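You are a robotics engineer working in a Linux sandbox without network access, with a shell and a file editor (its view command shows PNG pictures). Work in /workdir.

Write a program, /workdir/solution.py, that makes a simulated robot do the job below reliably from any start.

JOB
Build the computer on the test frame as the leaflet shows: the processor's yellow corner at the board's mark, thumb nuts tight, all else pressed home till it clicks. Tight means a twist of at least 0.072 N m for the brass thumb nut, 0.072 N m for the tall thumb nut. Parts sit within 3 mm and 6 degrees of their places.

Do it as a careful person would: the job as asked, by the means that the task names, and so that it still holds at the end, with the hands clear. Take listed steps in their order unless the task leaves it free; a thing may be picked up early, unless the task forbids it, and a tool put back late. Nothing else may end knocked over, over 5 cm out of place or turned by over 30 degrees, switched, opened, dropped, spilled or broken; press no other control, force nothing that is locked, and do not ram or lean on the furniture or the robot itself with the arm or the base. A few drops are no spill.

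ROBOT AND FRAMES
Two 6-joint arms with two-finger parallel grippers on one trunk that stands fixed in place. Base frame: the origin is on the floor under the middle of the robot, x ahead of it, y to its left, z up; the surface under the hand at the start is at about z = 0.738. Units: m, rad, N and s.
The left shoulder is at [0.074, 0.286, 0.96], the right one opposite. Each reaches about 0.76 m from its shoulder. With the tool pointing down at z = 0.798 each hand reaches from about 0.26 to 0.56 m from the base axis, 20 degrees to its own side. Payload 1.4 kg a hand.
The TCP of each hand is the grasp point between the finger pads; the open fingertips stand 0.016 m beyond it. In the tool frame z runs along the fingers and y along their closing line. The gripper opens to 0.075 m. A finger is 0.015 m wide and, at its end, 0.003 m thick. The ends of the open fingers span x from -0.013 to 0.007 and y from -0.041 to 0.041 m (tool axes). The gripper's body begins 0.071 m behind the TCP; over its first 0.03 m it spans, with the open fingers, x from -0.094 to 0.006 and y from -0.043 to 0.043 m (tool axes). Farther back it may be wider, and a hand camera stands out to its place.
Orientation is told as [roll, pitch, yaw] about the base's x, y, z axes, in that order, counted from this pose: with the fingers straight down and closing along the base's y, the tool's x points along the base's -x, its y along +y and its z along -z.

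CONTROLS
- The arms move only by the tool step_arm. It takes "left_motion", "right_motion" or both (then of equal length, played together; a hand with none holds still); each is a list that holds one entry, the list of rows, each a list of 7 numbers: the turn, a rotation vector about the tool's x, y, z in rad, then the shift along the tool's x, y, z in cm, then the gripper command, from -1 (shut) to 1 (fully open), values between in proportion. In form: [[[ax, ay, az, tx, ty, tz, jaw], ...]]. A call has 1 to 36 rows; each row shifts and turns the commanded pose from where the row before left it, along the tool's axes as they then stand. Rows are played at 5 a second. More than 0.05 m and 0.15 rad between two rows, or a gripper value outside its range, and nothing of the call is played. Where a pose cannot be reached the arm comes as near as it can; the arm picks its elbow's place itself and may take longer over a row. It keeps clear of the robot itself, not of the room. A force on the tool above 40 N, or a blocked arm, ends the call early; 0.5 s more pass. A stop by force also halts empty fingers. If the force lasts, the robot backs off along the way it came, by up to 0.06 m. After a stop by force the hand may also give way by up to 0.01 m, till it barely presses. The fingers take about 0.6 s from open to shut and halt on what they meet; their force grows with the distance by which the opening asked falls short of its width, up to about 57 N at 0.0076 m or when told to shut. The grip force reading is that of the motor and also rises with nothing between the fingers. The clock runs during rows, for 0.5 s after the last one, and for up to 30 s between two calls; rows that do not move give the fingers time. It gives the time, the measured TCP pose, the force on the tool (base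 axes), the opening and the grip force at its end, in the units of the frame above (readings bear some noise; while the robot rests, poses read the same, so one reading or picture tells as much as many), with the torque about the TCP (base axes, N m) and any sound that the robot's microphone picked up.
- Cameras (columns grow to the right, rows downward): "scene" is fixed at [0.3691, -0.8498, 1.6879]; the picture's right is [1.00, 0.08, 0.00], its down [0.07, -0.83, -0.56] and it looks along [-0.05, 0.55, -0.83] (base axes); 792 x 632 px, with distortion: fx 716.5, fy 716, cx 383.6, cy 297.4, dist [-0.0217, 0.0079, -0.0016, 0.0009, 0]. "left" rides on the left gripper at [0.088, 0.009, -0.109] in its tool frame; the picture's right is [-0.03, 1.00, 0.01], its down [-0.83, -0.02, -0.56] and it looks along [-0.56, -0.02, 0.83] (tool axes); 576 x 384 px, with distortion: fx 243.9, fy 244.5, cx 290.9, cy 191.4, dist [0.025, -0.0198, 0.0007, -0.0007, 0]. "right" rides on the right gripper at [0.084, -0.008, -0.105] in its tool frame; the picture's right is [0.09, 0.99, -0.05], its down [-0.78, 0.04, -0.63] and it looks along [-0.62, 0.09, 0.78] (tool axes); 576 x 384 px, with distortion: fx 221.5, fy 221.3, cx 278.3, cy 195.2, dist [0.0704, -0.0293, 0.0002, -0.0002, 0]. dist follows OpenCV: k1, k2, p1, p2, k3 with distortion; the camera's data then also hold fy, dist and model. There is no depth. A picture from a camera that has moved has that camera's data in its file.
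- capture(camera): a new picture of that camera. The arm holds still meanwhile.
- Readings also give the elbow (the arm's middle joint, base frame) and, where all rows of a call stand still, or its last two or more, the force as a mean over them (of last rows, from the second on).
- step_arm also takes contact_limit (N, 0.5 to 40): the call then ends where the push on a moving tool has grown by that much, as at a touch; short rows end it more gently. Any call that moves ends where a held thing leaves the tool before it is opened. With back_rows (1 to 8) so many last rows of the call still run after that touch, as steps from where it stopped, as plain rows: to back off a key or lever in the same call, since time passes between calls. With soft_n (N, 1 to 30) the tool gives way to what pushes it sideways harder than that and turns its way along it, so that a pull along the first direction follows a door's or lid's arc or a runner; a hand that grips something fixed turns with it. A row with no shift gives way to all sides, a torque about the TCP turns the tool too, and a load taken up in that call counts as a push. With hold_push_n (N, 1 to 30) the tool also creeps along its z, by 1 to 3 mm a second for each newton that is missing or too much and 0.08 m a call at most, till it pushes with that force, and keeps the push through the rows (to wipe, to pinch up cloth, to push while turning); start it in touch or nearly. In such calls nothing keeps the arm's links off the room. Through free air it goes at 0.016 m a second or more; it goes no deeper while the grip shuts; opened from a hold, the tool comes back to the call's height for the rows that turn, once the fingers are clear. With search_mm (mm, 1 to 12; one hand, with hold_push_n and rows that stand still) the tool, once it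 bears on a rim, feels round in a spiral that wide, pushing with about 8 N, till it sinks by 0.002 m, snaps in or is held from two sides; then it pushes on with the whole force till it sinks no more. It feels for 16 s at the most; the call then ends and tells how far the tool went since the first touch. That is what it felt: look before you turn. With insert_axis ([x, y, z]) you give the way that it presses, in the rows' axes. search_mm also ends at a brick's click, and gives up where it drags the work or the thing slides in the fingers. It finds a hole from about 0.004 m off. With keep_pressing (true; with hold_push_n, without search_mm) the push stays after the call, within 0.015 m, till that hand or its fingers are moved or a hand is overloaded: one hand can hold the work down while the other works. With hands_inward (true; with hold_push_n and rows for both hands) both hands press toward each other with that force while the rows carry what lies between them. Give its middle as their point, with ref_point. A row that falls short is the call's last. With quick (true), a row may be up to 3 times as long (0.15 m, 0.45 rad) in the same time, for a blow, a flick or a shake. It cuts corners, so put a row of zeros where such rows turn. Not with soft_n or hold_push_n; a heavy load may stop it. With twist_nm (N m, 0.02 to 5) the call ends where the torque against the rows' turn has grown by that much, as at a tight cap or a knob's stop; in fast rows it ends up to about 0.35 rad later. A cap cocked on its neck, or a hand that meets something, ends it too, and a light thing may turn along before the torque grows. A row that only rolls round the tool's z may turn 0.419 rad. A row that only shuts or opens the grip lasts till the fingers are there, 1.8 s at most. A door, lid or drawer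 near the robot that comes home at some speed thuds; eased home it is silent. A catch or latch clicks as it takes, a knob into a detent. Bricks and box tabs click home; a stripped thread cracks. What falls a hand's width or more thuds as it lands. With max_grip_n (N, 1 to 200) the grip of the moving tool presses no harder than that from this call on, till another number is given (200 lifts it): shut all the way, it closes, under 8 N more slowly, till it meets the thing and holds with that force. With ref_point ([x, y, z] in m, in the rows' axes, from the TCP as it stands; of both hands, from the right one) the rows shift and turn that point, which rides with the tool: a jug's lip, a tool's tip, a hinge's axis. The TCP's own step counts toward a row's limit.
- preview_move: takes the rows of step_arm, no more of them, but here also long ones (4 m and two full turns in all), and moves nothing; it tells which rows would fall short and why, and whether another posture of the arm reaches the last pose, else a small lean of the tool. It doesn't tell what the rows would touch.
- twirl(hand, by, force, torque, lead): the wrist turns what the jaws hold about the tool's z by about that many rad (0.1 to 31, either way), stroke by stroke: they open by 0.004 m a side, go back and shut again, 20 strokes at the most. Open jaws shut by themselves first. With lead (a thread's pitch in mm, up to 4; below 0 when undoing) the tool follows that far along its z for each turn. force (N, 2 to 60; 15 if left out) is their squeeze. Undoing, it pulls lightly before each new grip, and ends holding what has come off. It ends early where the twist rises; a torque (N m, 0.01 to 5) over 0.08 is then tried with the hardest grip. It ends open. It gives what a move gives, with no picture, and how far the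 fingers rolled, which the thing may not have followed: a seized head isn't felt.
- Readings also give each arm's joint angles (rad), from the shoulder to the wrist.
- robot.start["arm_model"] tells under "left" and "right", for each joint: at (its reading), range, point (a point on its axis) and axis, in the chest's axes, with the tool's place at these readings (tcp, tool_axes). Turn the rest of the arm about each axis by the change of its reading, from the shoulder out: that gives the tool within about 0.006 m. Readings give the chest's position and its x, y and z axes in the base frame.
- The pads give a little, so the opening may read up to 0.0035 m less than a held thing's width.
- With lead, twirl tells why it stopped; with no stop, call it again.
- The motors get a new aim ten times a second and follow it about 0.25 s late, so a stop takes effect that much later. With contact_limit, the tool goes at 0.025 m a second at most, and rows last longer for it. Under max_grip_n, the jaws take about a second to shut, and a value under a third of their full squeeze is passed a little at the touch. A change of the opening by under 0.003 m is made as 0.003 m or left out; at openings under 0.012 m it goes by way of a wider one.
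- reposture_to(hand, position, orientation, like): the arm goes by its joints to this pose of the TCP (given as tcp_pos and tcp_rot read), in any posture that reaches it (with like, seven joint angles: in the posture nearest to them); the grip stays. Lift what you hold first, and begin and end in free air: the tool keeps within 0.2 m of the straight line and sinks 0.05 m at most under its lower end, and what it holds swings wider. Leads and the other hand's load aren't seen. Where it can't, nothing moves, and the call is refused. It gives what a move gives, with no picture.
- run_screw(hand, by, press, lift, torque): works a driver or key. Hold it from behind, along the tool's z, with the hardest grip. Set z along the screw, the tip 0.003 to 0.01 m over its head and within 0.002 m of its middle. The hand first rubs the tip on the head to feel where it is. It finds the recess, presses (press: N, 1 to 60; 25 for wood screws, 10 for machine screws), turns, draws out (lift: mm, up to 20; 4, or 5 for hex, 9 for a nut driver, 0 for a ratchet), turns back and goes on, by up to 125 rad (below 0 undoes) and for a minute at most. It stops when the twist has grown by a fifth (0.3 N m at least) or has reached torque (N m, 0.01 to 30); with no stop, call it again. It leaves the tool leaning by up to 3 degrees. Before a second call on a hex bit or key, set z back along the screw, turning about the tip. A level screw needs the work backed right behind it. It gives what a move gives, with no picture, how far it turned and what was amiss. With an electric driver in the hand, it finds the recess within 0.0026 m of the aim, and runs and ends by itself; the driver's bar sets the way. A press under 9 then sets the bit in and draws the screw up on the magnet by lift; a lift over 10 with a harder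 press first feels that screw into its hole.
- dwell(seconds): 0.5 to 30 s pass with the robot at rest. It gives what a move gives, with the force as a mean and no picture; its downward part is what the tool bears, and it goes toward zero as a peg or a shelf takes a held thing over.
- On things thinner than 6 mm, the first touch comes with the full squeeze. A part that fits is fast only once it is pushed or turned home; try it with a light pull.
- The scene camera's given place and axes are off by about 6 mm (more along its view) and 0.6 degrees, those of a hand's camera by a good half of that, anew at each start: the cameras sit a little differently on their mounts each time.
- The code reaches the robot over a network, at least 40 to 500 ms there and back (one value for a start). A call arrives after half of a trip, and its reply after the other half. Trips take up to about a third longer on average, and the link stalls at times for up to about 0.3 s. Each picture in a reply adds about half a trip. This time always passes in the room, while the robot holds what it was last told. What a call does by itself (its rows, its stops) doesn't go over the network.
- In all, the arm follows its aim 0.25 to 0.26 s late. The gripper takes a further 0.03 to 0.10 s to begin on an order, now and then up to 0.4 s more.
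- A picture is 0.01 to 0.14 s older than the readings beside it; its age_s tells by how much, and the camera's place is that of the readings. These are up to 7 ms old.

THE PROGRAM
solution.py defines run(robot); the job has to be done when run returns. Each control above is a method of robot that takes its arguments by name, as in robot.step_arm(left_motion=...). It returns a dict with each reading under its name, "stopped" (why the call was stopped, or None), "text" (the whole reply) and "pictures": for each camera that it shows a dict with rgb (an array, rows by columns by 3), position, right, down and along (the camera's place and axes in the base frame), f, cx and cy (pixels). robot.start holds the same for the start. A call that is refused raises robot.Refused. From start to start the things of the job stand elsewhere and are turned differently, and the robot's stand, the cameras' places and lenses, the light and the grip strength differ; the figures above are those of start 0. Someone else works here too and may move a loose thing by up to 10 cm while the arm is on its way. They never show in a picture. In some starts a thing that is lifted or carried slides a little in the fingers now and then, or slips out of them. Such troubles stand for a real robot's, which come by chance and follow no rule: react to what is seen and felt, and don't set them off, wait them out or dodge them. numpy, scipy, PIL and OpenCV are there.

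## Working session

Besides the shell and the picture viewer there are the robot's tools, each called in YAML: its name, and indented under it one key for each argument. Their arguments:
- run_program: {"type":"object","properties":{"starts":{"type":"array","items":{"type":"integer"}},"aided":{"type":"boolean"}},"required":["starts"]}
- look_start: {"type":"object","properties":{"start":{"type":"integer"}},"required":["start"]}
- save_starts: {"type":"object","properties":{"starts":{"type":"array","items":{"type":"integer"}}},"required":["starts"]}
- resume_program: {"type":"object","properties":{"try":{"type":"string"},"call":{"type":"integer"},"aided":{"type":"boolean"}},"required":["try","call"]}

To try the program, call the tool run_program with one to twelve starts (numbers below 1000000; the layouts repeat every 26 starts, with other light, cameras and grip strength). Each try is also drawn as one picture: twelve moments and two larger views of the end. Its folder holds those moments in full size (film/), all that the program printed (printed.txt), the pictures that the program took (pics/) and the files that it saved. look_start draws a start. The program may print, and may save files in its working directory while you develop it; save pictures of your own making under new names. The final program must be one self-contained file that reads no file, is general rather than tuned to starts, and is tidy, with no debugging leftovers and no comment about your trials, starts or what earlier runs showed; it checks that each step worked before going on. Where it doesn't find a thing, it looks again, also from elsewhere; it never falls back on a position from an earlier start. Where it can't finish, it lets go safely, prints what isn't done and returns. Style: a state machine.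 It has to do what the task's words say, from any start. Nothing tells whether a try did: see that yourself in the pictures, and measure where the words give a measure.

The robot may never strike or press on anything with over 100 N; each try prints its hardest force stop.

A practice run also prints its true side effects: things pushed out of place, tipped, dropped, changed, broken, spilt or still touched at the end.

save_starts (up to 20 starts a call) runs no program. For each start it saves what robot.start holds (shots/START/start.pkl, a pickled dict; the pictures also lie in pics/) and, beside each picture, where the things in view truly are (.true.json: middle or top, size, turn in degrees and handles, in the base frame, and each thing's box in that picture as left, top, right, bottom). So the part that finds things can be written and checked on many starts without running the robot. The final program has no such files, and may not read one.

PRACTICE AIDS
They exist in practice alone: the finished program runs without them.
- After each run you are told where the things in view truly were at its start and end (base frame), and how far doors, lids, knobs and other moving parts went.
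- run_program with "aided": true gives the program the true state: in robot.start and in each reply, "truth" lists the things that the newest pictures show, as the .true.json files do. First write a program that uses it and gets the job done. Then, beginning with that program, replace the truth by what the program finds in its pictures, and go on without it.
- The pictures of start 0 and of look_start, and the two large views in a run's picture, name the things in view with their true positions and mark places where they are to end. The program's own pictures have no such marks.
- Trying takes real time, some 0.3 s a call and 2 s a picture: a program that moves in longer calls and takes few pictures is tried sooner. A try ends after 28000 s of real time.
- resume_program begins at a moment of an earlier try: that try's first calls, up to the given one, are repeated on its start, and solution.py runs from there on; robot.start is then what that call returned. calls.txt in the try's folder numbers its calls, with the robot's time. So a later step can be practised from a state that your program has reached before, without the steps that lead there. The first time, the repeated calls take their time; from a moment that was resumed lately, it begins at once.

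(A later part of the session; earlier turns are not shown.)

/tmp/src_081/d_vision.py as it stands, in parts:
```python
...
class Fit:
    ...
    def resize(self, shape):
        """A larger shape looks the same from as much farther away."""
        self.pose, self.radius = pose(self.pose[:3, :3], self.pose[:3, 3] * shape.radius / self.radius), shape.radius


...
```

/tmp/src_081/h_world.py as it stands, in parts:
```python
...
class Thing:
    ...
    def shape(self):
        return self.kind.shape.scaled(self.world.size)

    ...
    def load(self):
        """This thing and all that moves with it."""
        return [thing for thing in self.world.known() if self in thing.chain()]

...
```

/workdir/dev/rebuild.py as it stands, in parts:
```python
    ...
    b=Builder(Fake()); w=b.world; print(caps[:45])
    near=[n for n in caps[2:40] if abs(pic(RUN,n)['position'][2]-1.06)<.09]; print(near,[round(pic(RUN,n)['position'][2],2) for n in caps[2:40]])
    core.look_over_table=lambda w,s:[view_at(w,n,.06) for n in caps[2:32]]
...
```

```bash
cd /workdir; grep -n "DBG\|trace(" solution.py | cut -c1-170; head -30 solution.py
```

```text
728:    astray = np.sqrt(np.trace(middle[3:, 3:]) + np.trace(middle[:3, :3]) * shape.radius ** 2 / 3)
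2005:    home = thing.T if thing.home is None else min(thing.home @ thing.lookalikes, key=lambda T: -np.trace(inverse(T) @ thing.T))
2095:    doubts = np.array([np.trace(world.belief.covariance(world.seen_from(s.view, world.belief.certain(s.rest)).J)[3:, 3:])
"""Builds the computer on the test frame, in the leaflet's order.

The hands' cameras find the parts by their colours and fit models to their edges. One filter keeps the poses of
the parts together with the errors of the arms and cameras, so every picture improves both. For each part a planner
chooses hand and grasp, with a set-down or a hand-over where one grasp cannot do it all. The part is guided into
its seat by sight, and counts as fitted only when it has clicked, is seen to lie flush or, if it is a nut, bears
the twist. The state machine that runs all this is the class Builder at the end.
"""

import collections
import contextlib
import copy
import enum
import functools
import itertools

import cv2
import numpy as np
from scipy.spatial.transform import Rotation

# ---------------------------------------------------------------------------------------------
# Poses
# ---------------------------------------------------------------------------------------------

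MM = 1e-3
DEG = np.pi / 180
UP = np.array([0.0, 0.0, 1.0])


def turn(axis, angle):
```

run_program:
  starts: [582,583,584,585,586,587,588,589,590,591,592,593]

```text
start 582: the program ran to its end; ended at 3875 s after 2252 calls; force stops 0; side effects: none; picture: runs/081_start582/film.png
truly, at the start (base frame, m): test frame middle [0.472, 0.342, 0.762], turned 45.0 degrees; mainboard middle [0.506, 0.641, 0.76], turned -138.0 degrees; processor middle [0.414, 0.04, 0.758], turned 82.0 degrees; heat sink middle [0.509, 0.095, 0.762], turned -73.0 degrees; brass thumb nut middle [0.314, 0.278, 0.751], turned 69.0 degrees; brass thumb nut middle [0.425, -0.05, 0.751], turned -158.0 degrees; brass thumb nut middle [0.308, 0.511, 0.751], turned -122.0 degrees; brass thumb nut middle [0.218, 0.567, 0.751], turned 43.0 degrees; storage module middle [0.477, -0.145, 0.752], turned -82.0 degrees; tall thumb nut middle [0.341, 0.541, 0.751], turned -166.0 degrees; tall thumb nut middle [0.531, -0.05, 0.751], turned -64.0 degrees; cooling fan middle [0.583, -0.157, 0.752], turned 0.0 degrees; fan guard middle [0.648, -0.031, 0.75], turned 47.0 degrees; memory module middle [0.617, 0.141, 0.764], turned 104.0 degrees; memory module middle [0.647, 0.148, 0.764], turned 104.0 degrees; network card middle [0.381, 0.131, 0.75], turned 166.0 degrees
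truly, at the end (base frame, m): test frame middle [0.47, 0.342, 0.762], turned 45.0 degrees; mainboard middle [0.47, 0.342, 0.785], turned 45.0 degrees; heat sink middle [0.458, 0.346, 0.795], turned 45.0 degrees; brass thumb nut middle [0.38, 0.327, 0.781], turned -100.0 degrees; brass thumb nut middle [0.471, 0.237, 0.781], turned 9.0 degrees; brass thumb nut middle [0.47, 0.447, 0.781], turned -115.0 degrees; brass thumb nut middle [0.575, 0.342, 0.781], turned -29.0 degrees; storage module middle [0.505, 0.398, 0.778], turned 46.0 degrees; tall thumb nut middle [0.428, 0.316, 0.801], turned -118.0 degrees; tall thumb nut middle [0.489, 0.377, 0.801], turned 178.0 degrees; cooling fan middle [0.458, 0.346, 0.813], turned 135.0 degrees; fan guard middle [0.458, 0.346, 0.821], turned -135.0 degrees; memory module middle [0.494, 0.318, 0.788], turned 45.0 degrees; memory module middle [0.51, 0.302, 0.788], turned 45.0 degrees; network card middle [0.419, 0.294, 0.794], turned 45.0 degrees; yellow boot stick middle [0.522, 0.29, 0.795], turned -135.0 degrees
insert: something keeps the brass thumb nut far above its seat
hand_over: the right hand does not see the memory module
hand_over: the jaws stopped at 0.9 mm on the memory module
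insert: the memory module does not go into its seat
press: the jaws stopped at 0.0 mm on the memory module
hand_over: the left hand does not see the network card
All parts are fitted.

start 583: the program ran to its end; ended at 3008 s after 1651 calls; force stops 0; side effects: none; picture: runs/081_start583/film.png
truly, at the start (base frame, m): test frame middle [0.457, -0.063, 0.75], turned 164.0 degrees; mainboard middle [0.605, 0.188, 0.748], turned 175.0 degrees; processor middle [0.289, -0.25, 0.745], turned -82.0 degrees; heat sink middle [0.497, -0.576, 0.75], turned -90.0 degrees; brass thumb nut middle [0.336, 0.039, 0.739], turned -65.0 degrees; brass thumb nut middle [0.294, -0.407, 0.739], turned -142.0 degrees; brass thumb nut middle [0.451, 0.093, 0.739], turned -125.0 degrees; brass thumb nut middle [0.256, -0.318, 0.739], turned -102.0 degrees; storage module middle [0.424, -0.456, 0.74], turned 35.0 degrees; tall thumb nut middle [0.459, 0.268, 0.738], turned 145.0 degrees; tall thumb nut middle [0.363, 0.13, 0.738], turned -146.0 degrees; cooling fan middle [0.373, -0.363, 0.74], turned -53.0 degrees; fan guard middle [0.301, -0.509, 0.737], turned 171.0 degrees; memory module middle [0.518, -0.35, 0.752], turned 102.0 degrees; memory module middle [0.55, -0.344, 0.752], turned 102.0 degrees; network card middle [0.399, -0.219, 0.737], turned -142.0 degrees
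truly, at the end (base frame, m): test frame middle [0.456, -0.062, 0.75], turned 164.0 degrees; mainboard middle [0.456, -0.062, 0.773], turned 164.0 degrees; heat sink middle [0.457, -0.075, 0.784], turned -16.0 degrees; brass thumb nut middle [0.362, -0.115, 0.769], turned 63.0 degrees; brass thumb nut middle [0.549, -0.009, 0.769], turned -51.0 degrees; brass thumb nut middle [0.403, 0.032, 0.769], turned -149.0 degrees; brass thumb nut middle [0.514, -0.135, 0.769], turned 101.0 degrees; storage module middle [0.388, -0.059, 0.767], turned 164.0 degrees; tall thumb nut middle [0.5, -0.086, 0.79], turned 4.0 degrees; tall thumb nut middle [0.415, -0.062, 0.79], turned 143.0 degrees; cooling fan middle [0.457, -0.075, 0.803], turned -105.0 degrees; fan guard middle [0.457, -0.075, 0.81], turned -105.0 degrees; memory module middle [0.465, -0.028, 0.776], turned 165.0 degrees; memory module middle [0.471, -0.005, 0.776], turned 165.0 degrees; network card middle [0.524, -0.083, 0.783], turned 164.0 degrees; yellow boot stick middle [0.476, 0.012, 0.784], turned 165.0 degrees
All parts are fitted.

start 584: the program ran to its end; ended at 3564 s after 2067 calls; force stops 0; side effects: none; picture: runs/081_start584/film.png
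truly, at the start (base frame, m): test frame middle [0.558, -0.025, 0.767], turned -71.0 degrees; mainboard middle [0.61, 0.262, 0.764], turned 70.0 degrees; processor middle [0.449, -0.245, 0.763], turned -120.0 degrees; heat sink middle [0.541, -0.234, 0.766], turned -79.0 degrees; brass thumb nut middle [0.398, 0.174, 0.756], turned 160.0 degrees; brass thumb nut middle [0.388, 0.243, 0.756], turned 157.0 degrees; brass thumb nut middle [0.375, -0.273, 0.756], turned -178.0 degrees; brass thumb nut middle [0.391, 0.334, 0.756], turned -103.0 degrees; storage module middle [0.665, -0.454, 0.757], turned -95.0 degrees; tall thumb nut middle [0.445, 0.244, 0.756], turned -178.0 degrees; tall thumb nut middle [0.348, -0.437, 0.755], turned -176.0 degrees; cooling fan middle [0.574, -0.374, 0.757], turned -157.0 degrees; fan guard middle [0.685, -0.352, 0.754], turned 3.0 degrees; memory module middle [0.695, -0.182, 0.769], turned 104.0 degrees; memory module middle [0.725, -0.175, 0.769], turned 104.0 degrees; network card middle [0.441, -0.443, 0.754], turned -30.0 degrees
truly, at the end (base frame, m): test frame middle [0.533, -0.003, 0.767], turned -90.0 degrees; mainboard middle [0.532, -0.003, 0.788], turned -90.0 degrees; heat sink middle [0.544, 0.001, 0.798], turned -90.0 degrees; brass thumb nut middle [0.46, 0.069, 0.785], turned -137.0 degrees; brass thumb nut middle [0.585, 0.069, 0.785], turned 146.0 degrees; brass thumb nut middle [0.46, -0.075, 0.785], turned -141.0 degrees; brass thumb nut middle [0.605, -0.076, 0.785], turned -103.0 degrees; storage module middle [0.547, -0.066, 0.782], turned -90.0 degrees; tall thumb nut middle [0.543, -0.04, 0.804], turned -109.0 degrees; tall thumb nut middle [0.543, 0.043, 0.804], turned 176.0 degrees; cooling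 fan middle [0.544, 0.001, 0.817], turned 180.0 degrees; fan guard middle [0.544, 0.001, 0.824], turned 0.0 degrees; memory module middle [0.499, -0.003, 0.792], turned -90.0 degrees; memory module middle [0.477, -0.003, 0.792], turned -90.0 degrees; network card middle [0.534, 0.065, 0.798], turned -90.0 degrees; yellow boot stick middle [0.46, -0.003, 0.798], turned 90.0 degrees
tighten: the left arm was stopped: stopped in row 14 (left hand): the held thing left the tool; the commanded pose is now the measured one
set_down: the boot stick did not stay where it was set down
take: the memory module lies otherwise than was thought
All parts are fitted.

start 585: the program ran to its end; ended at 4087 s after 2144 calls; force stops 0; side effects: none; picture: runs/081_start585/film.png
truly, at the start (base frame, m): test frame middle [0.535, 0.157, 0.763], turned -116.0 degrees; mainboard middle [0.594, 0.402, 0.761], turned 152.0 degrees; processor middle [0.316, -0.051, 0.758], turned -104.0 degrees; heat sink middle [0.424, -0.024, 0.763], turned -99.0 degrees; brass thumb nut middle [0.393, 0.282, 0.752], turned 73.0 degrees; brass thumb nut middle [0.344, -0.299, 0.752], turned 106.0 degrees; brass thumb nut middle [0.42, 0.393, 0.752], turned 175.0 degrees; brass thumb nut middle [0.285, -0.202, 0.752], turned -97.0 degrees; storage module middle [0.459, 0.421, 0.753], turned -125.0 degrees; tall thumb nut middle [0.33, -0.193, 0.752], turned 49.0 degrees; tall thumb nut middle [0.353, 0.207, 0.752], turned -138.0 degrees; cooling fan middle [0.43, -0.271, 0.753], turned -27.0 degrees; fan guard middle [0.675, -0.149, 0.751], turned 101.0 degrees; memory module middle [0.582, -0.096, 0.765], turned 87.0 degrees; memory module middle [0.613, -0.097, 0.765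], turned 87.0 degrees; network card middle [0.341, 0.025, 0.751], turned 167.0 degrees
truly, at the end (base frame, m): test frame middle [0.533, 0.158, 0.763], turned -116.0 degrees; mainboard middle [0.533, 0.159, 0.786], turned -116.0 degrees; processor middle [0.545, 0.158, 0.777], turned -116.0 degrees; heat sink middle [0.545, 0.158, 0.796], turned -116.0 degrees; brass thumb nut middle [0.433, 0.124, 0.782], turned 60.0 degrees; brass thumb nut middle [0.568, 0.059, 0.782], turned 83.0 degrees; brass thumb nut middle [0.498, 0.258, 0.782], turned -14.0 degrees; brass thumb nut middle [0.613, 0.202, 0.782], turned -43.0 degrees; storage module middle [0.518, 0.094, 0.779], turned -116.0 degrees; tall thumb nut middle [0.564, 0.197, 0.802], turned 86.0 degrees; tall thumb nut middle [0.526, 0.119, 0.802], turned -51.0 degrees; cooling fan middle [0.545, 0.158, 0.815], turned 154.0 degrees; fan guard middle [0.545, 0.158, 0.822], turned 154.0 degrees; memory module middle [0.502, 0.174, 0.789], turned -116.0 degrees; memory module middle [0.481, 0.184, 0.789], turned -116.0 degrees; network card middle [0.565, 0.221, 0.795], turned -115.0 degrees
take: the brass thumb nut lies otherwise than was thought
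tighten: the left arm was stopped: stopped in row 18 (left hand): the held thing left the tool; the commanded pose is now the measured one
check: the processor does not sit on its seat
take: the left arm was stopped: stopped in row 3 (left hand): the held thing left the tool; the commanded pose is now the measured one
take: the jaws stopped at 44.4 mm on the processor
take: the jaws stopped at 40.7 mm on the processor
take: the jaws stopped at 40.7 mm on the processor
check: the processor does not sit on its seat
insert: the memory module does not go into its seat
All parts are fitted.

start 586: the program ran to its end; ended at 3365 s after 1746 calls; force stops 0; side effects: none; picture: runs/081_start586/film.png
truly, at the start (base frame, m): test frame middle [0.53, 0.085, 0.767], turned -75.0 degrees; mainboard middle [0.57, 0.368, 0.764], turned 72.0 degrees; processor middle [0.707, -0.233, 0.762], turned -59.0 degrees; heat sink middle [0.454, -0.216, 0.766], turned -85.0 degrees; brass thumb nut middle [0.418, 0.37, 0.756], turned -21.0 degrees; brass thumb nut middle [0.425, -0.332, 0.756], turned -122.0 degrees; brass thumb nut middle [0.405, -0.401, 0.756], turned -76.0 degrees; brass thumb nut middle [0.417, 0.26, 0.756], turned -82.0 degrees; storage module middle [0.38, -0.213, 0.756], turned 42.0 degrees; tall thumb nut middle [0.397, 0.035, 0.755], turned -126.0 degrees; tall thumb nut middle [0.396, 0.307, 0.755], turned 41.0 degrees; cooling fan middle [0.427, -0.103, 0.756], turned 49.0 degrees; fan guard middle [0.56, -0.439, 0.754], turned 168.0 degrees; memory module middle [0.573, -0.127, 0.769], turned 79.0 degrees; memory module middle [0.61, -0.145, 0.769], turned -96.0 degrees; network card middle [0.531, -0.311, 0.754], turned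 -30.0 degrees
truly, at the end (base frame, m): test frame middle [0.505, 0.11, 0.767], turned -78.0 degrees; mainboard middle [0.504, 0.11, 0.789], turned -78.0 degrees; heat sink middle [0.513, 0.117, 0.799], turned -78.0 degrees; brass thumb nut middle [0.54, 0.193, 0.785], turned -8.0 degrees; brass thumb nut middle [0.449, 0.022, 0.785], turned 166.0 degrees; brass thumb nut middle [0.592, 0.054, 0.785], turned 117.0 degrees; brass thumb nut middle [0.417, 0.166, 0.785], turned 154.0 degrees; storage module middle [0.532, 0.051, 0.782], turned 102.0 degrees; tall thumb nut middle [0.505, 0.158, 0.805], turned -101.0 degrees; tall thumb nut middle [0.523, 0.076, 0.805], turned 118.0 degrees; cooling fan middle [0.513, 0.117, 0.817], turned 13.0 degrees; fan guard middle [0.513, 0.117, 0.824], turned 102.0 degrees; memory module middle [0.471, 0.103, 0.792], turned -77.0 degrees; memory module middle [0.449, 0.098, 0.792], turned -78.0 degrees; network card middle [0.491, 0.178, 0.798], turned -77.0 degrees; yellow boot stick middle [0.433, 0.094, 0.799], turned -77.0 degrees
All parts are fitted.

start 587: the program ran to its end; ended at 2578 s after 1697 calls; force stops 0; side effects: none; picture: runs/081_start587/film.png
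truly, at the start (base frame, m): test frame middle [0.447, 0.011, 0.759], turned 157.0 degrees; mainboard middle [0.577, 0.265, 0.756], turned -27.0 degrees; processor middle [0.476, -0.305, 0.753], turned 129.0 degrees; heat sink middle [0.455, -0.214, 0.758], turned -99.0 degrees; brass thumb nut middle [0.328, -0.411, 0.747], turned 129.0 degrees; brass thumb nut middle [0.423, 0.176, 0.75], turned -47.0 degrees; brass thumb nut middle [0.429, 0.317, 0.747], turned -98.0 degrees; brass thumb nut middle [0.342, 0.214, 0.747], turned 131.0 degrees; storage module middle [0.363, -0.169, 0.748], turned 116.0 degrees; tall thumb nut middle [0.339, -0.301, 0.747], turned -61.0 degrees; tall thumb nut middle [0.436, 0.469, 0.747], turned 61.0 degrees; cooling fan middle [0.555, -0.428, 0.748], turned 99.0 degrees; fan guard middle [0.484, -0.477, 0.745], turned 121.0 degrees; memory module middle [0.636, -0.142, 0.761], turned 78.0 degrees; memory module middle [0.669, -0.149, 0.761], turned 78.0 degrees; network card middle [0.557, -0.319, 0.745], turned -122.0 degrees
truly, at the end (base frame, m): test frame middle [0.446, 0.012, 0.759], turned 157.0 degrees; mainboard middle [0.446, 0.012, 0.782], turned 157.0 degrees; heat sink middle [0.445, -0.001, 0.792], turned 157.0 degrees; brass thumb nut middle [0.405, 0.113, 0.777], turned 170.0 degrees; brass thumb nut middle [0.548, 0.053, 0.777], turned 93.0 degrees; brass thumb nut middle [0.345, -0.029, 0.777], turned 165.0 degrees; storage module middle [0.378, 0.024, 0.775], turned 157.0 degrees; tall thumb nut middle [0.405, 0.016, 0.799], turned 7.0 degrees; tall thumb nut middle [0.487, -0.018, 0.799], turned -132.0 degrees; cooling fan middle [0.445, -0.001, 0.812], turned 67.0 degrees; fan guard middle [0.445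, -0.001, 0.819], turned 157.0 degrees; memory module middle [0.46, 0.045, 0.785], turned 157.0 degrees; memory module middle [0.469, 0.067, 0.785], turned 157.0 degrees; network card middle [0.511, -0.019, 0.791], turned 157.0 degrees; yellow boot stick middle [0.476, 0.083, 0.792], turned 157.0 degrees; chip carrier middle [0.479, -0.304, 0.746], turned -69.0 degrees
All parts are fitted.

start 588: the program ran to its end; ended at 3047 s after 1792 calls; force stops 0; side effects: none; picture: runs/081_start588/film.png
truly, at the start (base frame, m): test frame middle [0.505, 0.079, 0.755], turned -109.0 degrees; mainboard middle [0.599, 0.394, 0.753], turned 113.0 degrees; processor middle [0.506, -0.54, 0.752], turned 94.0 degrees; heat sink middle [0.449, -0.127, 0.755], turned -17.0 degrees; brass thumb nut middle [0.346, 0.13, 0.744], turned -39.0 degrees; brass thumb nut middle [0.315, 0.177, 0.744], turned -137.0 degrees; brass thumb nut middle [0.46, 0.387, 0.744], turned 88.0 degrees; brass thumb nut middle [0.315, -0.179, 0.744], turned -25.0 degrees; storage module middle [0.352, -0.315, 0.745], turned -158.0 degrees; tall thumb nut middle [0.417, -0.202, 0.744], turned 18.0 degrees; tall thumb nut middle [0.39, 0.385, 0.744], turned 148.0 degrees; cooling fan middle [0.604, -0.356, 0.745], turned 79.0 degrees; fan guard middle [0.483, -0.373, 0.743], turned -40.0 degrees; memory module middle [0.59, -0.206, 0.757], turned 113.0 degrees; memory module middle [0.619, -0.194, 0.757], turned 113.0 degrees; network card middle [0.321, -0.1, 0.743], turned 91.0 degrees
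truly, at the end (base frame, m): test frame middle [0.502, 0.081, 0.755], turned -111.0 degrees; mainboard middle [0.502, 0.081, 0.777], turned -111.0 degrees; heat sink middle [0.514, 0.082, 0.787], turned 69.0 degrees; brass thumb nut middle [0.46, 0.174, 0.773], turned 165.0 degrees; brass thumb nut middle [0.409, 0.039, 0.773], turned -61.0 degrees; brass thumb nut middle [0.576, 0.13, 0.773], turned -147.0 degrees; brass thumb nut middle [0.544, -0.012, 0.773], turned -50.0 degrees; storage module middle [0.494, 0.017, 0.771], turned -111.0 degrees; tall thumb nut middle [0.5, 0.042, 0.793], turned -62.0 degrees; tall thumb nut middle [0.529, 0.12, 0.793], turned 84.0 degrees; cooling fan middle [0.514, 0.082, 0.805], turned 159.0 degrees; fan guard middle [0.514, 0.082, 0.812], turned 70.0 degrees; memory module middle [0.471, 0.093, 0.78], turned -111.0 degrees; memory module middle [0.45, 0.101, 0.78], turned -111.0 degrees; network card middle [0.529, 0.143, 0.786], turned -111.0 degrees; yellow boot stick middle [0.435, 0.107, 0.787], turned -111.0 degrees
All parts are fitted.

start 589: the program ran to its end; ended at 3236 s after 1717 calls; force stops 0; side effects: none; picture: runs/081_start589/film.png
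truly, at the start (base frame, m): test frame middle [0.523, 0.054, 0.763], turned -2.0 degrees; mainboard middle [0.571, 0.297, 0.761], turned 81.0 degrees; processor middle [0.316, -0.068, 0.759], turned 72.0 degrees; heat sink middle [0.593, -0.337, 0.763], turned -79.0 degrees; brass thumb nut middle [0.447, 0.284, 0.752], turned -62.0 degrees; brass thumb nut middle [0.472, 0.387, 0.752], turned -34.0 degrees; brass thumb nut middle [0.414, 0.428, 0.752], turned -36.0 degrees; brass thumb nut middle [0.589, 0.459, 0.752], turned 100.0 degrees; storage module middle [0.198, -0.355, 0.753], turned -114.0 degrees; tall thumb nut middle [0.278, -0.146, 0.752], turned -68.0 degrees; tall thumb nut middle [0.357, -0.253, 0.752], turned -67.0 degrees; cooling fan middle [0.335, -0.33, 0.753], turned 32.0 degrees; fan guard middle [0.39, -0.122, 0.75], turned -84.0 degrees; memory module middle [0.491, -0.184, 0.765], turned -109.0 degrees; memory module middle [0.522, -0.195, 0.765], turned 71.0 degrees; network card middle [0.312, 0.042, 0.75], turned 88.0 degrees
truly, at the end (base frame, m): test frame middle [0.498, 0.041, 0.763], turned -19.0 degrees; mainboard middle [0.497, 0.042, 0.785], turned -19.0 degrees; heat sink middle [0.496, 0.054, 0.796], turned -19.0 degrees; brass thumb nut middle [0.444, 0.116, 0.781], turned -116.0 degrees; brass thumb nut middle [0.403, -0.005, 0.781], turned -149.0 degrees; brass thumb nut middle [0.544, -0.053, 0.781], turned 178.0 degrees; brass thumb nut middle [0.592, 0.088, 0.781], turned 88.0 degrees; storage module middle [0.564, 0.036, 0.779], turned 161.0 degrees; tall thumb nut middle [0.456, 0.068, 0.802], turned 159.0 degrees; tall thumb nut middle [0.537, 0.041, 0.802], turned -140.0 degrees; cooling fan middle [0.496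, 0.054, 0.814], turned 161.0 degrees; fan guard middle [0.496, 0.054, 0.822], turned -19.0 degrees; memory module middle [0.486, 0.009, 0.789], turned -19.0 degrees; memory module middle [0.479, -0.012, 0.789], turned -18.0 degrees; network card middle [0.432, 0.067, 0.795], turned -19.0 degrees; yellow boot stick middle [0.473, -0.028, 0.796], turned 162.0 degrees
tighten: the left arm was stopped: stopped in row 15 (left hand): the held thing left the tool; the commanded pose is now the measured one
insert: the left arm was stopped: stopped in row 16 (left hand): the held thing left the tool; the commanded pose is now the measured one
set_down: the right arm was stopped: stopped in row 3 (right hand): the held thing left the tool; the commanded pose is now the measured one
All parts are fitted.

start 590: the program ran to its end; ended at 2544 s after 1596 calls; force stops 0; side effects: none; picture: runs/081_start590/film.png
truly, at the start (base frame, m): test frame middle [0.48, 0.141, 0.75], turned -83.0 degrees; mainboard middle [0.488, 0.469, 0.747], turned -84.0 degrees; processor middle [0.349, -0.066, 0.745], turned -92.0 degrees; heat sink middle [0.465, -0.133, 0.749], turned -85.0 degrees; brass thumb nut middle [0.356, 0.274, 0.738], turned -98.0 degrees; brass thumb nut middle [0.477, 0.28, 0.738], turned -38.0 degrees; brass thumb nut middle [0.37, 0.368, 0.738], turned 89.0 degrees; brass thumb nut middle [0.27, 0.507, 0.738], turned -21.0 degrees; storage module middle [0.647, 0.106, 0.739], turned 107.0 degrees; tall thumb nut middle [0.378, -0.137, 0.738], turned 17.0 degrees; tall thumb nut middle [0.417, -0.288, 0.738], turned 72.0 degrees; cooling fan middle [0.736, -0.152, 0.739], turned -88.0 degrees; fan guard middle [0.549, -0.256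, 0.736], turned 105.0 degrees; memory module middle [0.597, -0.073, 0.752], turned -82.0 degrees; memory module middle [0.63, -0.068, 0.752], turned -82.0 degrees; network card middle [0.347, 0.037, 0.736], turned 178.0 degrees
truly, at the end (base frame, m): test frame middle [0.477, 0.142, 0.75], turned -83.0 degrees; mainboard middle [0.477, 0.141, 0.773], turned -83.0 degrees; heat sink middle [0.488, 0.148, 0.784], turned -83.0 degrees; brass thumb nut middle [0.391, 0.21, 0.769], turned -173.0 degrees; brass thumb nut middle [0.41, 0.055, 0.769], turned -111.0 degrees; brass thumb nut middle [0.523, 0.226, 0.769], turned 93.0 degrees; brass thumb nut middle [0.564, 0.074, 0.769], turned -147.0 degrees; storage module middle [0.501, 0.076, 0.766], turned 97.0 degrees; tall thumb nut middle [0.483, 0.192, 0.79], turned 5.0 degrees; tall thumb nut middle [0.494, 0.103, 0.79], turned -149.0 degrees; cooling fan middle [0.488, 0.148, 0.803], turned -83.0 degrees; fan guard middle [0.488, 0.148, 0.811], turned 97.0 degrees; memory module middle [0.441, 0.137, 0.776], turned -83.0 degrees; memory module middle [0.418, 0.134, 0.776], turned -83.0 degrees; network card middle [0.471, 0.214, 0.783], turned -83.0 degrees; yellow boot stick middle [0.4, 0.132, 0.784], turned 96.0 degrees
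All parts are fitted.

start 591: the program ran to its end; ended at 3439 s after 1834 calls; force stops 0; side effects: none; picture: runs/081_start591/film.png
truly, at the start (base frame, m): test frame middle [0.517, 0.052, 0.76], turned -84.0 degrees; mainboard middle [0.607, 0.396, 0.757], turned -86.0 degrees; processor middle [0.406, -0.364, 0.755], turned -152.0 degrees; heat sink middle [0.449, -0.167, 0.759], turned -175.0 degrees; brass thumb nut middle [0.365, 0.192, 0.748], turned -23.0 degrees; brass thumb nut middle [0.326, -0.213, 0.748], turned -155.0 degrees; brass thumb nut middle [0.425, 0.223, 0.748], turned 157.0 degrees; brass thumb nut middle [0.406, 0.356, 0.748], turned 95.0 degrees; storage module middle [0.34, -0.128, 0.749], turned 145.0 degrees; tall thumb nut middle [0.457, 0.283, 0.748], turned -129.0 degrees; tall thumb nut middle [0.437, -0.256, 0.748], turned -52.0 degrees; cooling fan middle [0.337, -0.282, 0.749], turned -148.0 degrees; fan guard middle [0.432, -0.492, 0.747], turned 93.0 degrees; memory module middle [0.572, -0.236, 0.762], turned -111.0 degrees; memory module middle [0.603, -0.248, 0.762], turned 69.0 degrees; network card middle [0.357, 0.022, 0.747], turned -73.0 degrees
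truly, at the end (base frame, m): test frame middle [0.483, 0.045, 0.76], turned -103.0 degrees; mainboard middle [0.483, 0.046, 0.782], turned -103.0 degrees; heat sink middle [0.496, 0.048, 0.793], turned -103.0 degrees; brass thumb nut middle [0.427, 0.137, 0.778], turned -65.0 degrees; brass thumb nut middle [0.392, -0.011, 0.778], turned -159.0 degrees; brass thumb nut middle [0.554, 0.107, 0.778], turned 156.0 degrees; brass thumb nut middle [0.54, -0.046, 0.778], turned -7.0 degrees; storage module middle [0.483, -0.022, 0.776], turned 77.0 degrees; tall thumb nut middle [0.505, 0.091, 0.799], turned 159.0 degrees; tall thumb nut middle [0.485, 0.005, 0.799], turned -168.0 degrees; cooling fan middle [0.496, 0.048, 0.812], turned -13.0 degrees; fan guard middle [0.496, 0.048, 0.819], turned 167.0 degrees; memory module middle [0.449, 0.054, 0.786], turned -103.0 degrees; memory module middle [0.426, 0.059, 0.786], turned -103.0 degrees; network card middle [0.502, 0.115, 0.792], turned -103.0 degrees; yellow boot stick middle [0.409, 0.063, 0.793], turned -102.0 degrees
take: the boot stick is not where it was
insert: the boot stick does not go into its seat
All parts are fitted.

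start 592: the program ran to its end; ended at 4454 s after 2340 calls; force stops 0; side effects: none; picture: runs/081_start592/film.png
truly, at the start (base frame, m): test frame middle [0.542, 0.063, 0.757], turned -71.0 degrees; mainboard middle [0.601, 0.475, 0.755], turned 53.0 degrees; processor middle [0.432, -0.152, 0.753], turned 75.0 degrees; heat sink middle [0.521, -0.136, 0.757], turned -81.0 degrees; brass thumb nut middle [0.586, -0.26, 0.746], turned -139.0 degrees; brass thumb nut middle [0.454, 0.283, 0.746], turned -147.0 degrees; brass thumb nut middle [0.517, 0.226, 0.746], turned 90.0 degrees; brass thumb nut middle [0.425, 0.311, 0.746], turned 20.0 degrees; storage module middle [0.468, 0.193, 0.747], turned -58.0 degrees; tall thumb nut middle [0.424, -0.051, 0.746], turned -86.0 degrees; tall thumb nut middle [0.414, -0.267, 0.746], turned -150.0 degrees; cooling fan middle [0.537, -0.331, 0.747], turned -151.0 degrees; fan guard middle [0.623, -0.36, 0.745], turned 61.0 degrees; memory module middle [0.654, -0.129, 0.759], turned 80.0 degrees; memory module middle [0.684, -0.134, 0.759], turned 80.0 degrees; network card middle [0.76, -0.178, 0.745], turned -45.0 degrees
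truly, at the end (base frame, m): test frame middle [0.513, 0.073, 0.757], turned -69.0 degrees; mainboard middle [0.513, 0.073, 0.779], turned -69.0 degrees; heat sink middle [0.521, 0.081, 0.789], turned -69.0 degrees; brass thumb nut middle [0.471, -0.02, 0.775], turned 179.0 degrees; brass thumb nut middle [0.536, 0.159, 0.775], turned 133.0 degrees; brass thumb nut middle [0.42, 0.115, 0.775], turned 176.0 degrees; brass thumb nut middle [0.606, 0.031, 0.775], turned 166.0 degrees; storage module middle [0.549, 0.019, 0.773], turned -69.0 degrees; tall thumb nut middle [0.507, 0.12, 0.795], turned -60.0 degrees; tall thumb nut middle [0.536, 0.042, 0.795], turned 109.0 degrees; cooling fan middle [0.521, 0.081, 0.807], turned -69.0 degrees; fan guard middle [0.521, 0.081, 0.814], turned 111.0 degrees; memory module middle [0.482, 0.061, 0.782], turned -69.0 degrees; memory module middle [0.461, 0.053, 0.782], turned -69.0 degrees; network card middle [0.491, 0.137, 0.788], turned -69.0 degrees; yellow boot stick middle [0.445, 0.047, 0.789], turned -68.0 degrees
slide: the mainboard is not where it was
take: the left arm was stopped: stopped in row 3 (left hand): the held thing left the tool; the commanded pose is now the measured one
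check: the heat sink does not sit on its seat
take: the jaws stopped at 20.8 mm on the network card
All parts are fitted.

start 593: the program ran to its end; ended at 2639 s after 1571 calls; force stops 0; side effects: none; picture: runs/081_start593/film.png
truly, at the start (base frame, m): test frame middle [0.463, 0.136, 0.76], turned -87.0 degrees; mainboard middle [0.499, 0.439, 0.757], turned -94.0 degrees; processor middle [0.345, -0.047, 0.756], turned -74.0 degrees; heat sink middle [0.442, -0.047, 0.76], turned -86.0 degrees; brass thumb nut middle [0.327, 0.267, 0.748], turned 97.0 degrees; brass thumb nut middle [0.323, 0.367, 0.748], turned 2.0 degrees; brass thumb nut middle [0.313, 0.299, 0.748], turned -133.0 degrees; brass thumb nut middle [0.312, -0.162, 0.748], turned -156.0 degrees; storage module middle [0.429, -0.398, 0.749], turned -54.0 degrees; tall thumb nut middle [0.271, 0.497, 0.748], turned 174.0 degrees; tall thumb nut middle [0.435, -0.204, 0.748], turned 91.0 degrees; cooling fan middle [0.687, -0.216, 0.749], turned 81.0 degrees; fan guard middle [0.352, -0.313, 0.747], turned -81.0 degrees; memory module middle [0.566, -0.118, 0.762], turned -84.0 degrees; memory module middle [0.598, -0.114, 0.762], turned 96.0 degrees; network card middle [0.262, 0.243, 0.747], turned -79.0 degrees
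truly, at the end (base frame, m): test frame middle [0.458, 0.139, 0.76], turned -85.0 degrees; mainboard middle [0.459, 0.138, 0.783], turned -85.0 degrees; heat sink middle [0.469, 0.144, 0.793], turned -85.0 degrees; brass thumb nut middle [0.376, 0.208, 0.779], turned 15.0 degrees; brass thumb nut middle [0.54, 0.069, 0.779], turned -20.0 degrees; brass thumb nut middle [0.506, 0.219, 0.779], turned 4.0 degrees; brass thumb nut middle [0.388, 0.056, 0.779], turned -20.0 degrees; storage module middle [0.48, 0.073, 0.776], turned -85.0 degrees; tall thumb nut middle [0.466, 0.188, 0.8], turned -143.0 degrees; tall thumb nut middle [0.474, 0.1, 0.8], turned 44.0 degrees; cooling fan middle [0.469, 0.144, 0.813], turned 95.0 degrees; fan guard middle [0.469, 0.144, 0.82], turned -85.0 degrees; memory module middle [0.424, 0.135, 0.786], turned -85.0 degrees; memory module middle [0.4, 0.133, 0.786], turned -85.0 degrees; network card middle [0.455, 0.209, 0.792], turned -85.0 degrees; yellow boot stick middle [0.383, 0.132, 0.793], turned -85.0 degrees
All parts are fitted.
```

```bash
cd /workdir; cmp solution.py /tmp/solution_081.py && cmp solution.py runs/081_start593/solution.py && echo same; ls runs/081_start587 runs/081_start587/film; ls runs/081_start587/pics | tail -8; ls runs/081_start587/pics | grep -c true; for s in 582 583 584 585 586 587 588 589 590 591 592 593; do echo "== $s"; cat runs/081_start$s/printed.txt | cut -c1-130; done
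```

```text
same
runs/081_start587:
calls.txt
film
film.png
pics
printed.txt
solution.py

runs/081_start587/film:
00_0s.png
01_55s.png
02_139s.png
03_269s.png
04_420s.png
05_648s.png
06_899s.png
07_1170s.png
08_1444s.png
09_1781s.png
10_2193s.png
11_2578s.png
984_right.json
984_right.png
989_left.json
989_left.png
994_left.json
994_left.png
996_left.json
996_left.png
0
== 582
insert: something keeps the brass thumb nut far above its seat
hand_over: the right hand does not see the memory module
hand_over: the jaws stopped at 0.9 mm on the memory module
insert: the memory module does not go into its seat
press: the jaws stopped at 0.0 mm on the memory module
hand_over: the left hand does not see the network card
All parts are fitted.
== 583
All parts are fitted.
== 584
tighten: the left arm was stopped: stopped in row 14 (left hand): the held thing left the tool; the commanded pose is now the meas
set_down: the boot stick did not stay where it was set down
take: the memory module lies otherwise than was thought
All parts are fitted.
== 585
take: the brass thumb nut lies otherwise than was thought
tighten: the left arm was stopped: stopped in row 18 (left hand): the held thing left the tool; the commanded pose is now the meas
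check: the processor does not sit on its seat
take: the left arm was stopped: stopped in row 3 (left hand): the held thing left the tool; the commanded pose is now the measured
take: the jaws stopped at 44.4 mm on the processor
take: the jaws stopped at 40.7 mm on the processor
take: the jaws stopped at 40.7 mm on the processor
check: the processor does not sit on its seat
insert: the memory module does not go into its seat
All parts are fitted.
== 586
All parts are fitted.
== 587
All parts are fitted.
== 588
All parts are fitted.
== 589
tighten: the left arm was stopped: stopped in row 15 (left hand): the held thing left the tool; the commanded pose is now the meas
insert: the left arm was stopped: stopped in row 16 (left hand): the held thing left the tool; the commanded pose is now the measu
set_down: the right arm was stopped: stopped in row 3 (right hand): the held thing left the tool; the commanded pose is now the me
All parts are fitted.
== 590
All parts are fitted.
== 591
take: the boot stick is not where it was
insert: the boot stick does not go into its seat
All parts are fitted.
== 592
slide: the mainboard is not where it was
take: the left arm was stopped: stopped in row 3 (left hand): the held thing left the tool; the commanded pose is now the measured
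check: the heat sink does not sit on its seat
take: the jaws stopped at 20.8 mm on the network card
All parts are fitted.
== 593
All parts are fitted.
```

View /workdir/runs/081_start587/film.png

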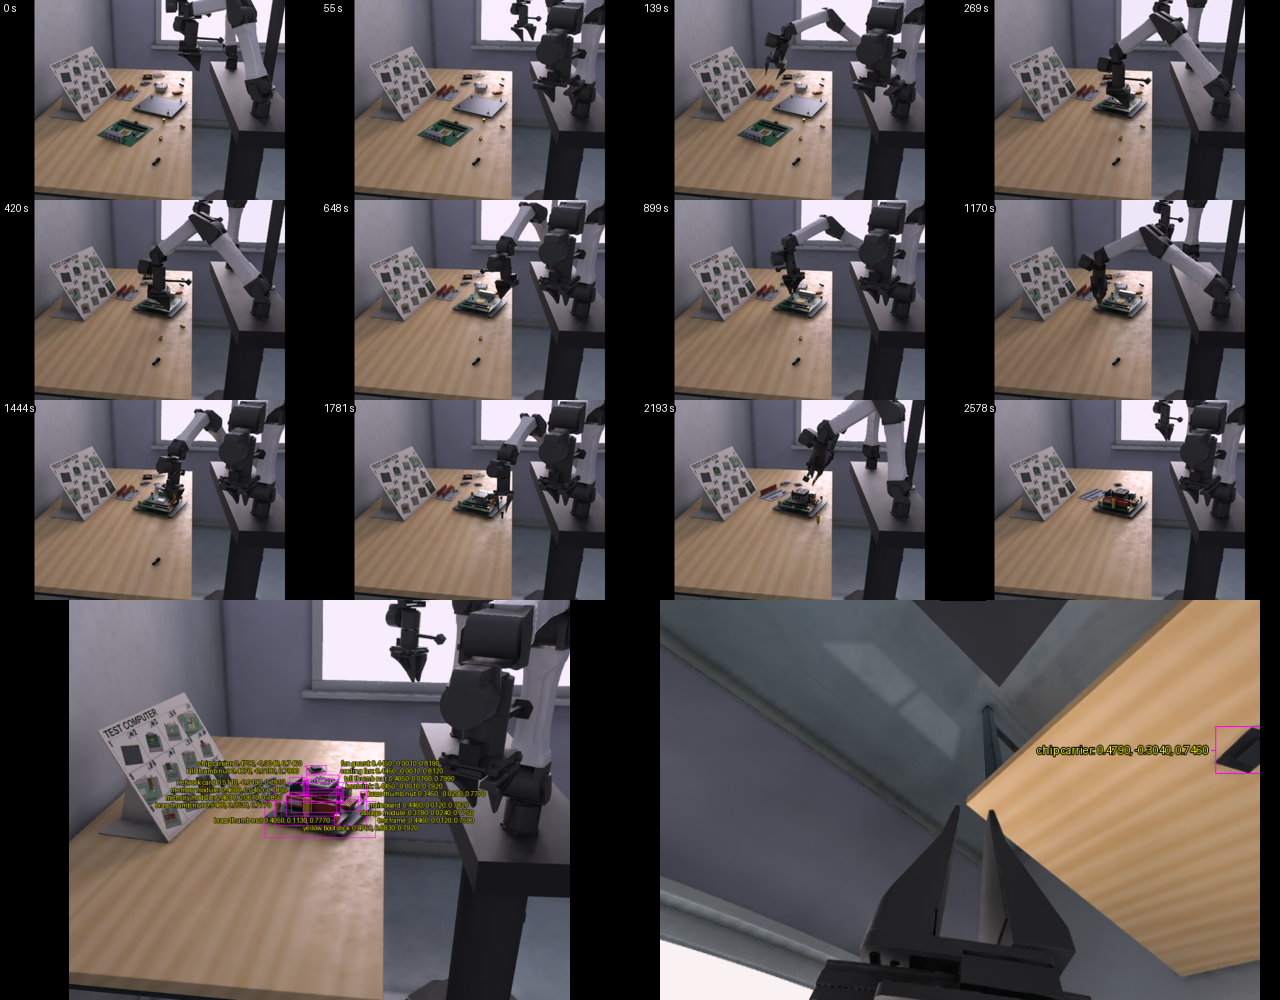

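View /workdir/runs/081_start585/film.png

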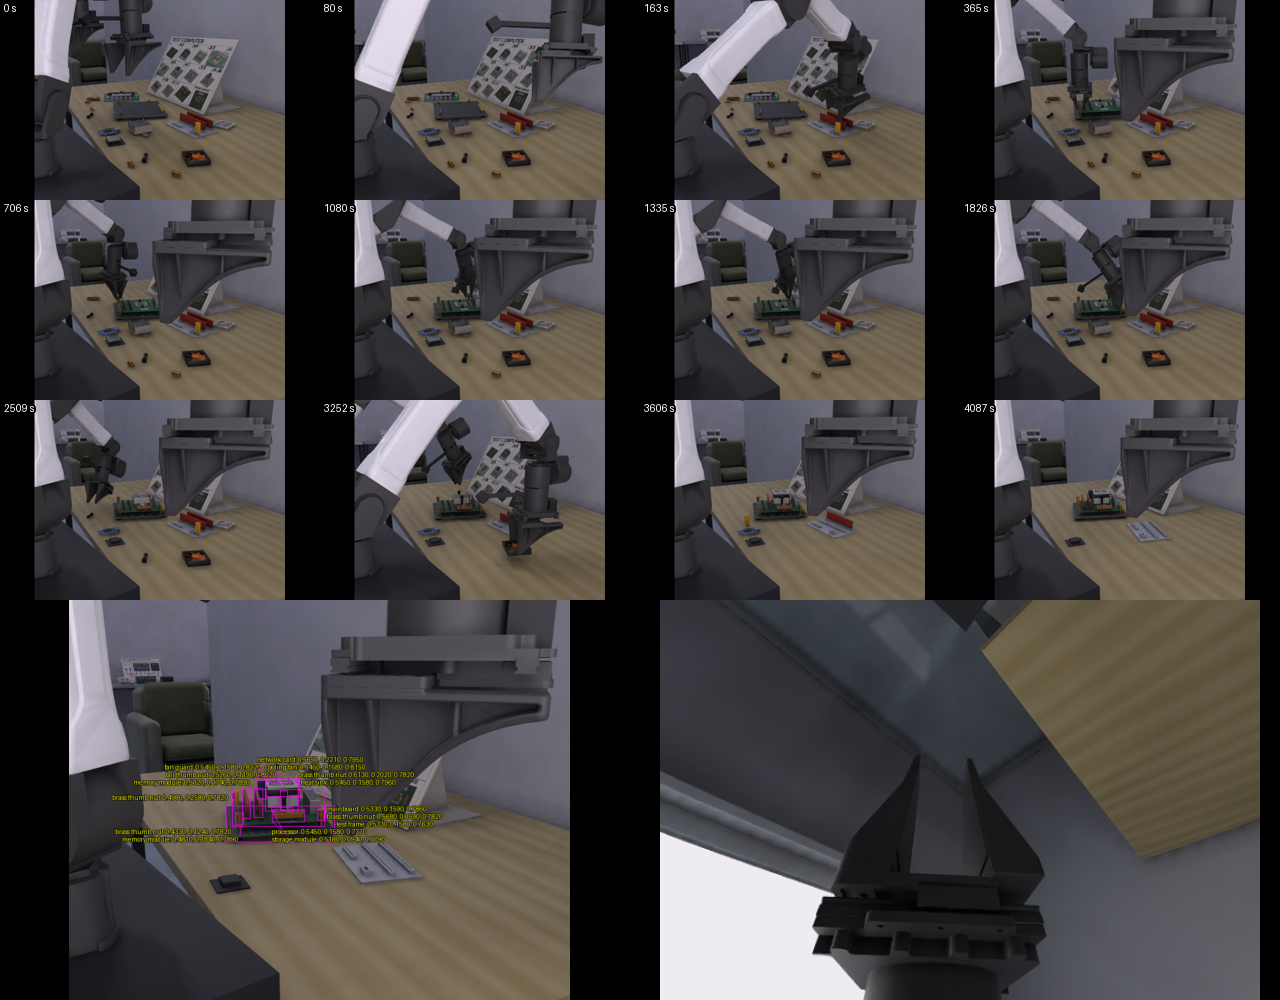

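```bash
cd /workdir; cat > /tmp/m.py <<'E'
import json,glob,os,numpy as np,cv2
def crops(s,p,count,half,after=0.0):
    fs=sorted(glob.glob(f'runs/081_start{s}/pics/*.json'),key=lambda f:int(os.path.basename(f).split('_')[0]))
    out=[]
    for f in fs[int(len(fs)*after):][::-1]:
        d=json.load(open(f))
        if 'position' not in d or 'scene' in f: continue
        v=np.array(p)-d['position']; z=v@np.array(d['along'])
        if not 0.05<z<0.3: continue
        u=d['cx']+d['f']*(v@np.array(d['right']))/z; w=d['cy']+d['f']*(v@np.array(d['down']))/z
        im=cv2.imread(f[:-5]+'.png'); h=int(d['f']*half/z)
        if h<u<im.shape[1]-h and h<w<im.shape[0]-h:
            c=cv2.resize(im[int(w)-h:int(w)+h,int(u)-h:int(u)+h],(250,250),interpolation=cv2.INTER_CUBIC)
            c=np.uint8(255*(c/255.)**0.7)
            cv2.putText(c,f'{s} '+os.path.basename(f)[:-5],(3,14),0,0.45,(0,255,255),1); out.append(c)
    idx=np.unique(np.linspace(0,len(out)-1,count).astype(int)); out=[out[i] for i in idx]
    return out+[np.zeros((250,250,3),np.uint8)]*(count-len(out))
rows=[np.hstack(crops(587,[0.494,-0.069,0.777],5,0.04,0.7)),np.hstack(crops(585,[0.465,0.192,0.796],5,0.045,0.88))]
cv2.imwrite('v/final_check.png',np.vstack(rows))
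E
python /tmp/m.py; python - <<'E'
import cv2,numpy as np
t=[]
for s in range(582,594):
    import glob
    im=cv2.imread(sorted(glob.glob(f'/workdir/runs/081_start{s}/film/*.png'))[-1]); im=cv2.resize(im,(480,384),interpolation=cv2.INTER_AREA); cv2.putText(im,str(s),(4,18),0,0.6,(0,255,255),2); t.append(im)
cv2.imwrite('/workdir/v/final_ends.png',np.vstack([np.hstack(t[i:i+4]) for i in (0,4,8)]))
E
for s in 582 583 584 585 586 587 588 589 590 591 592 593; do echo -n "$s: "; grep -io "thud\|crack\|click" runs/081_start$s/calls.txt | sort | uniq -c | tr '\n' ' '; echo; done; tail -2 runs/081_start587/calls.txt | cut -c1-200
```

```text
582: 
583: 
584: 
585: 
586: 
587: 
588: 
589: 
590: 
591: 
592: 
593: 
1696 2573.3 s reposture_to
1697 2578.3 s step_arm
```

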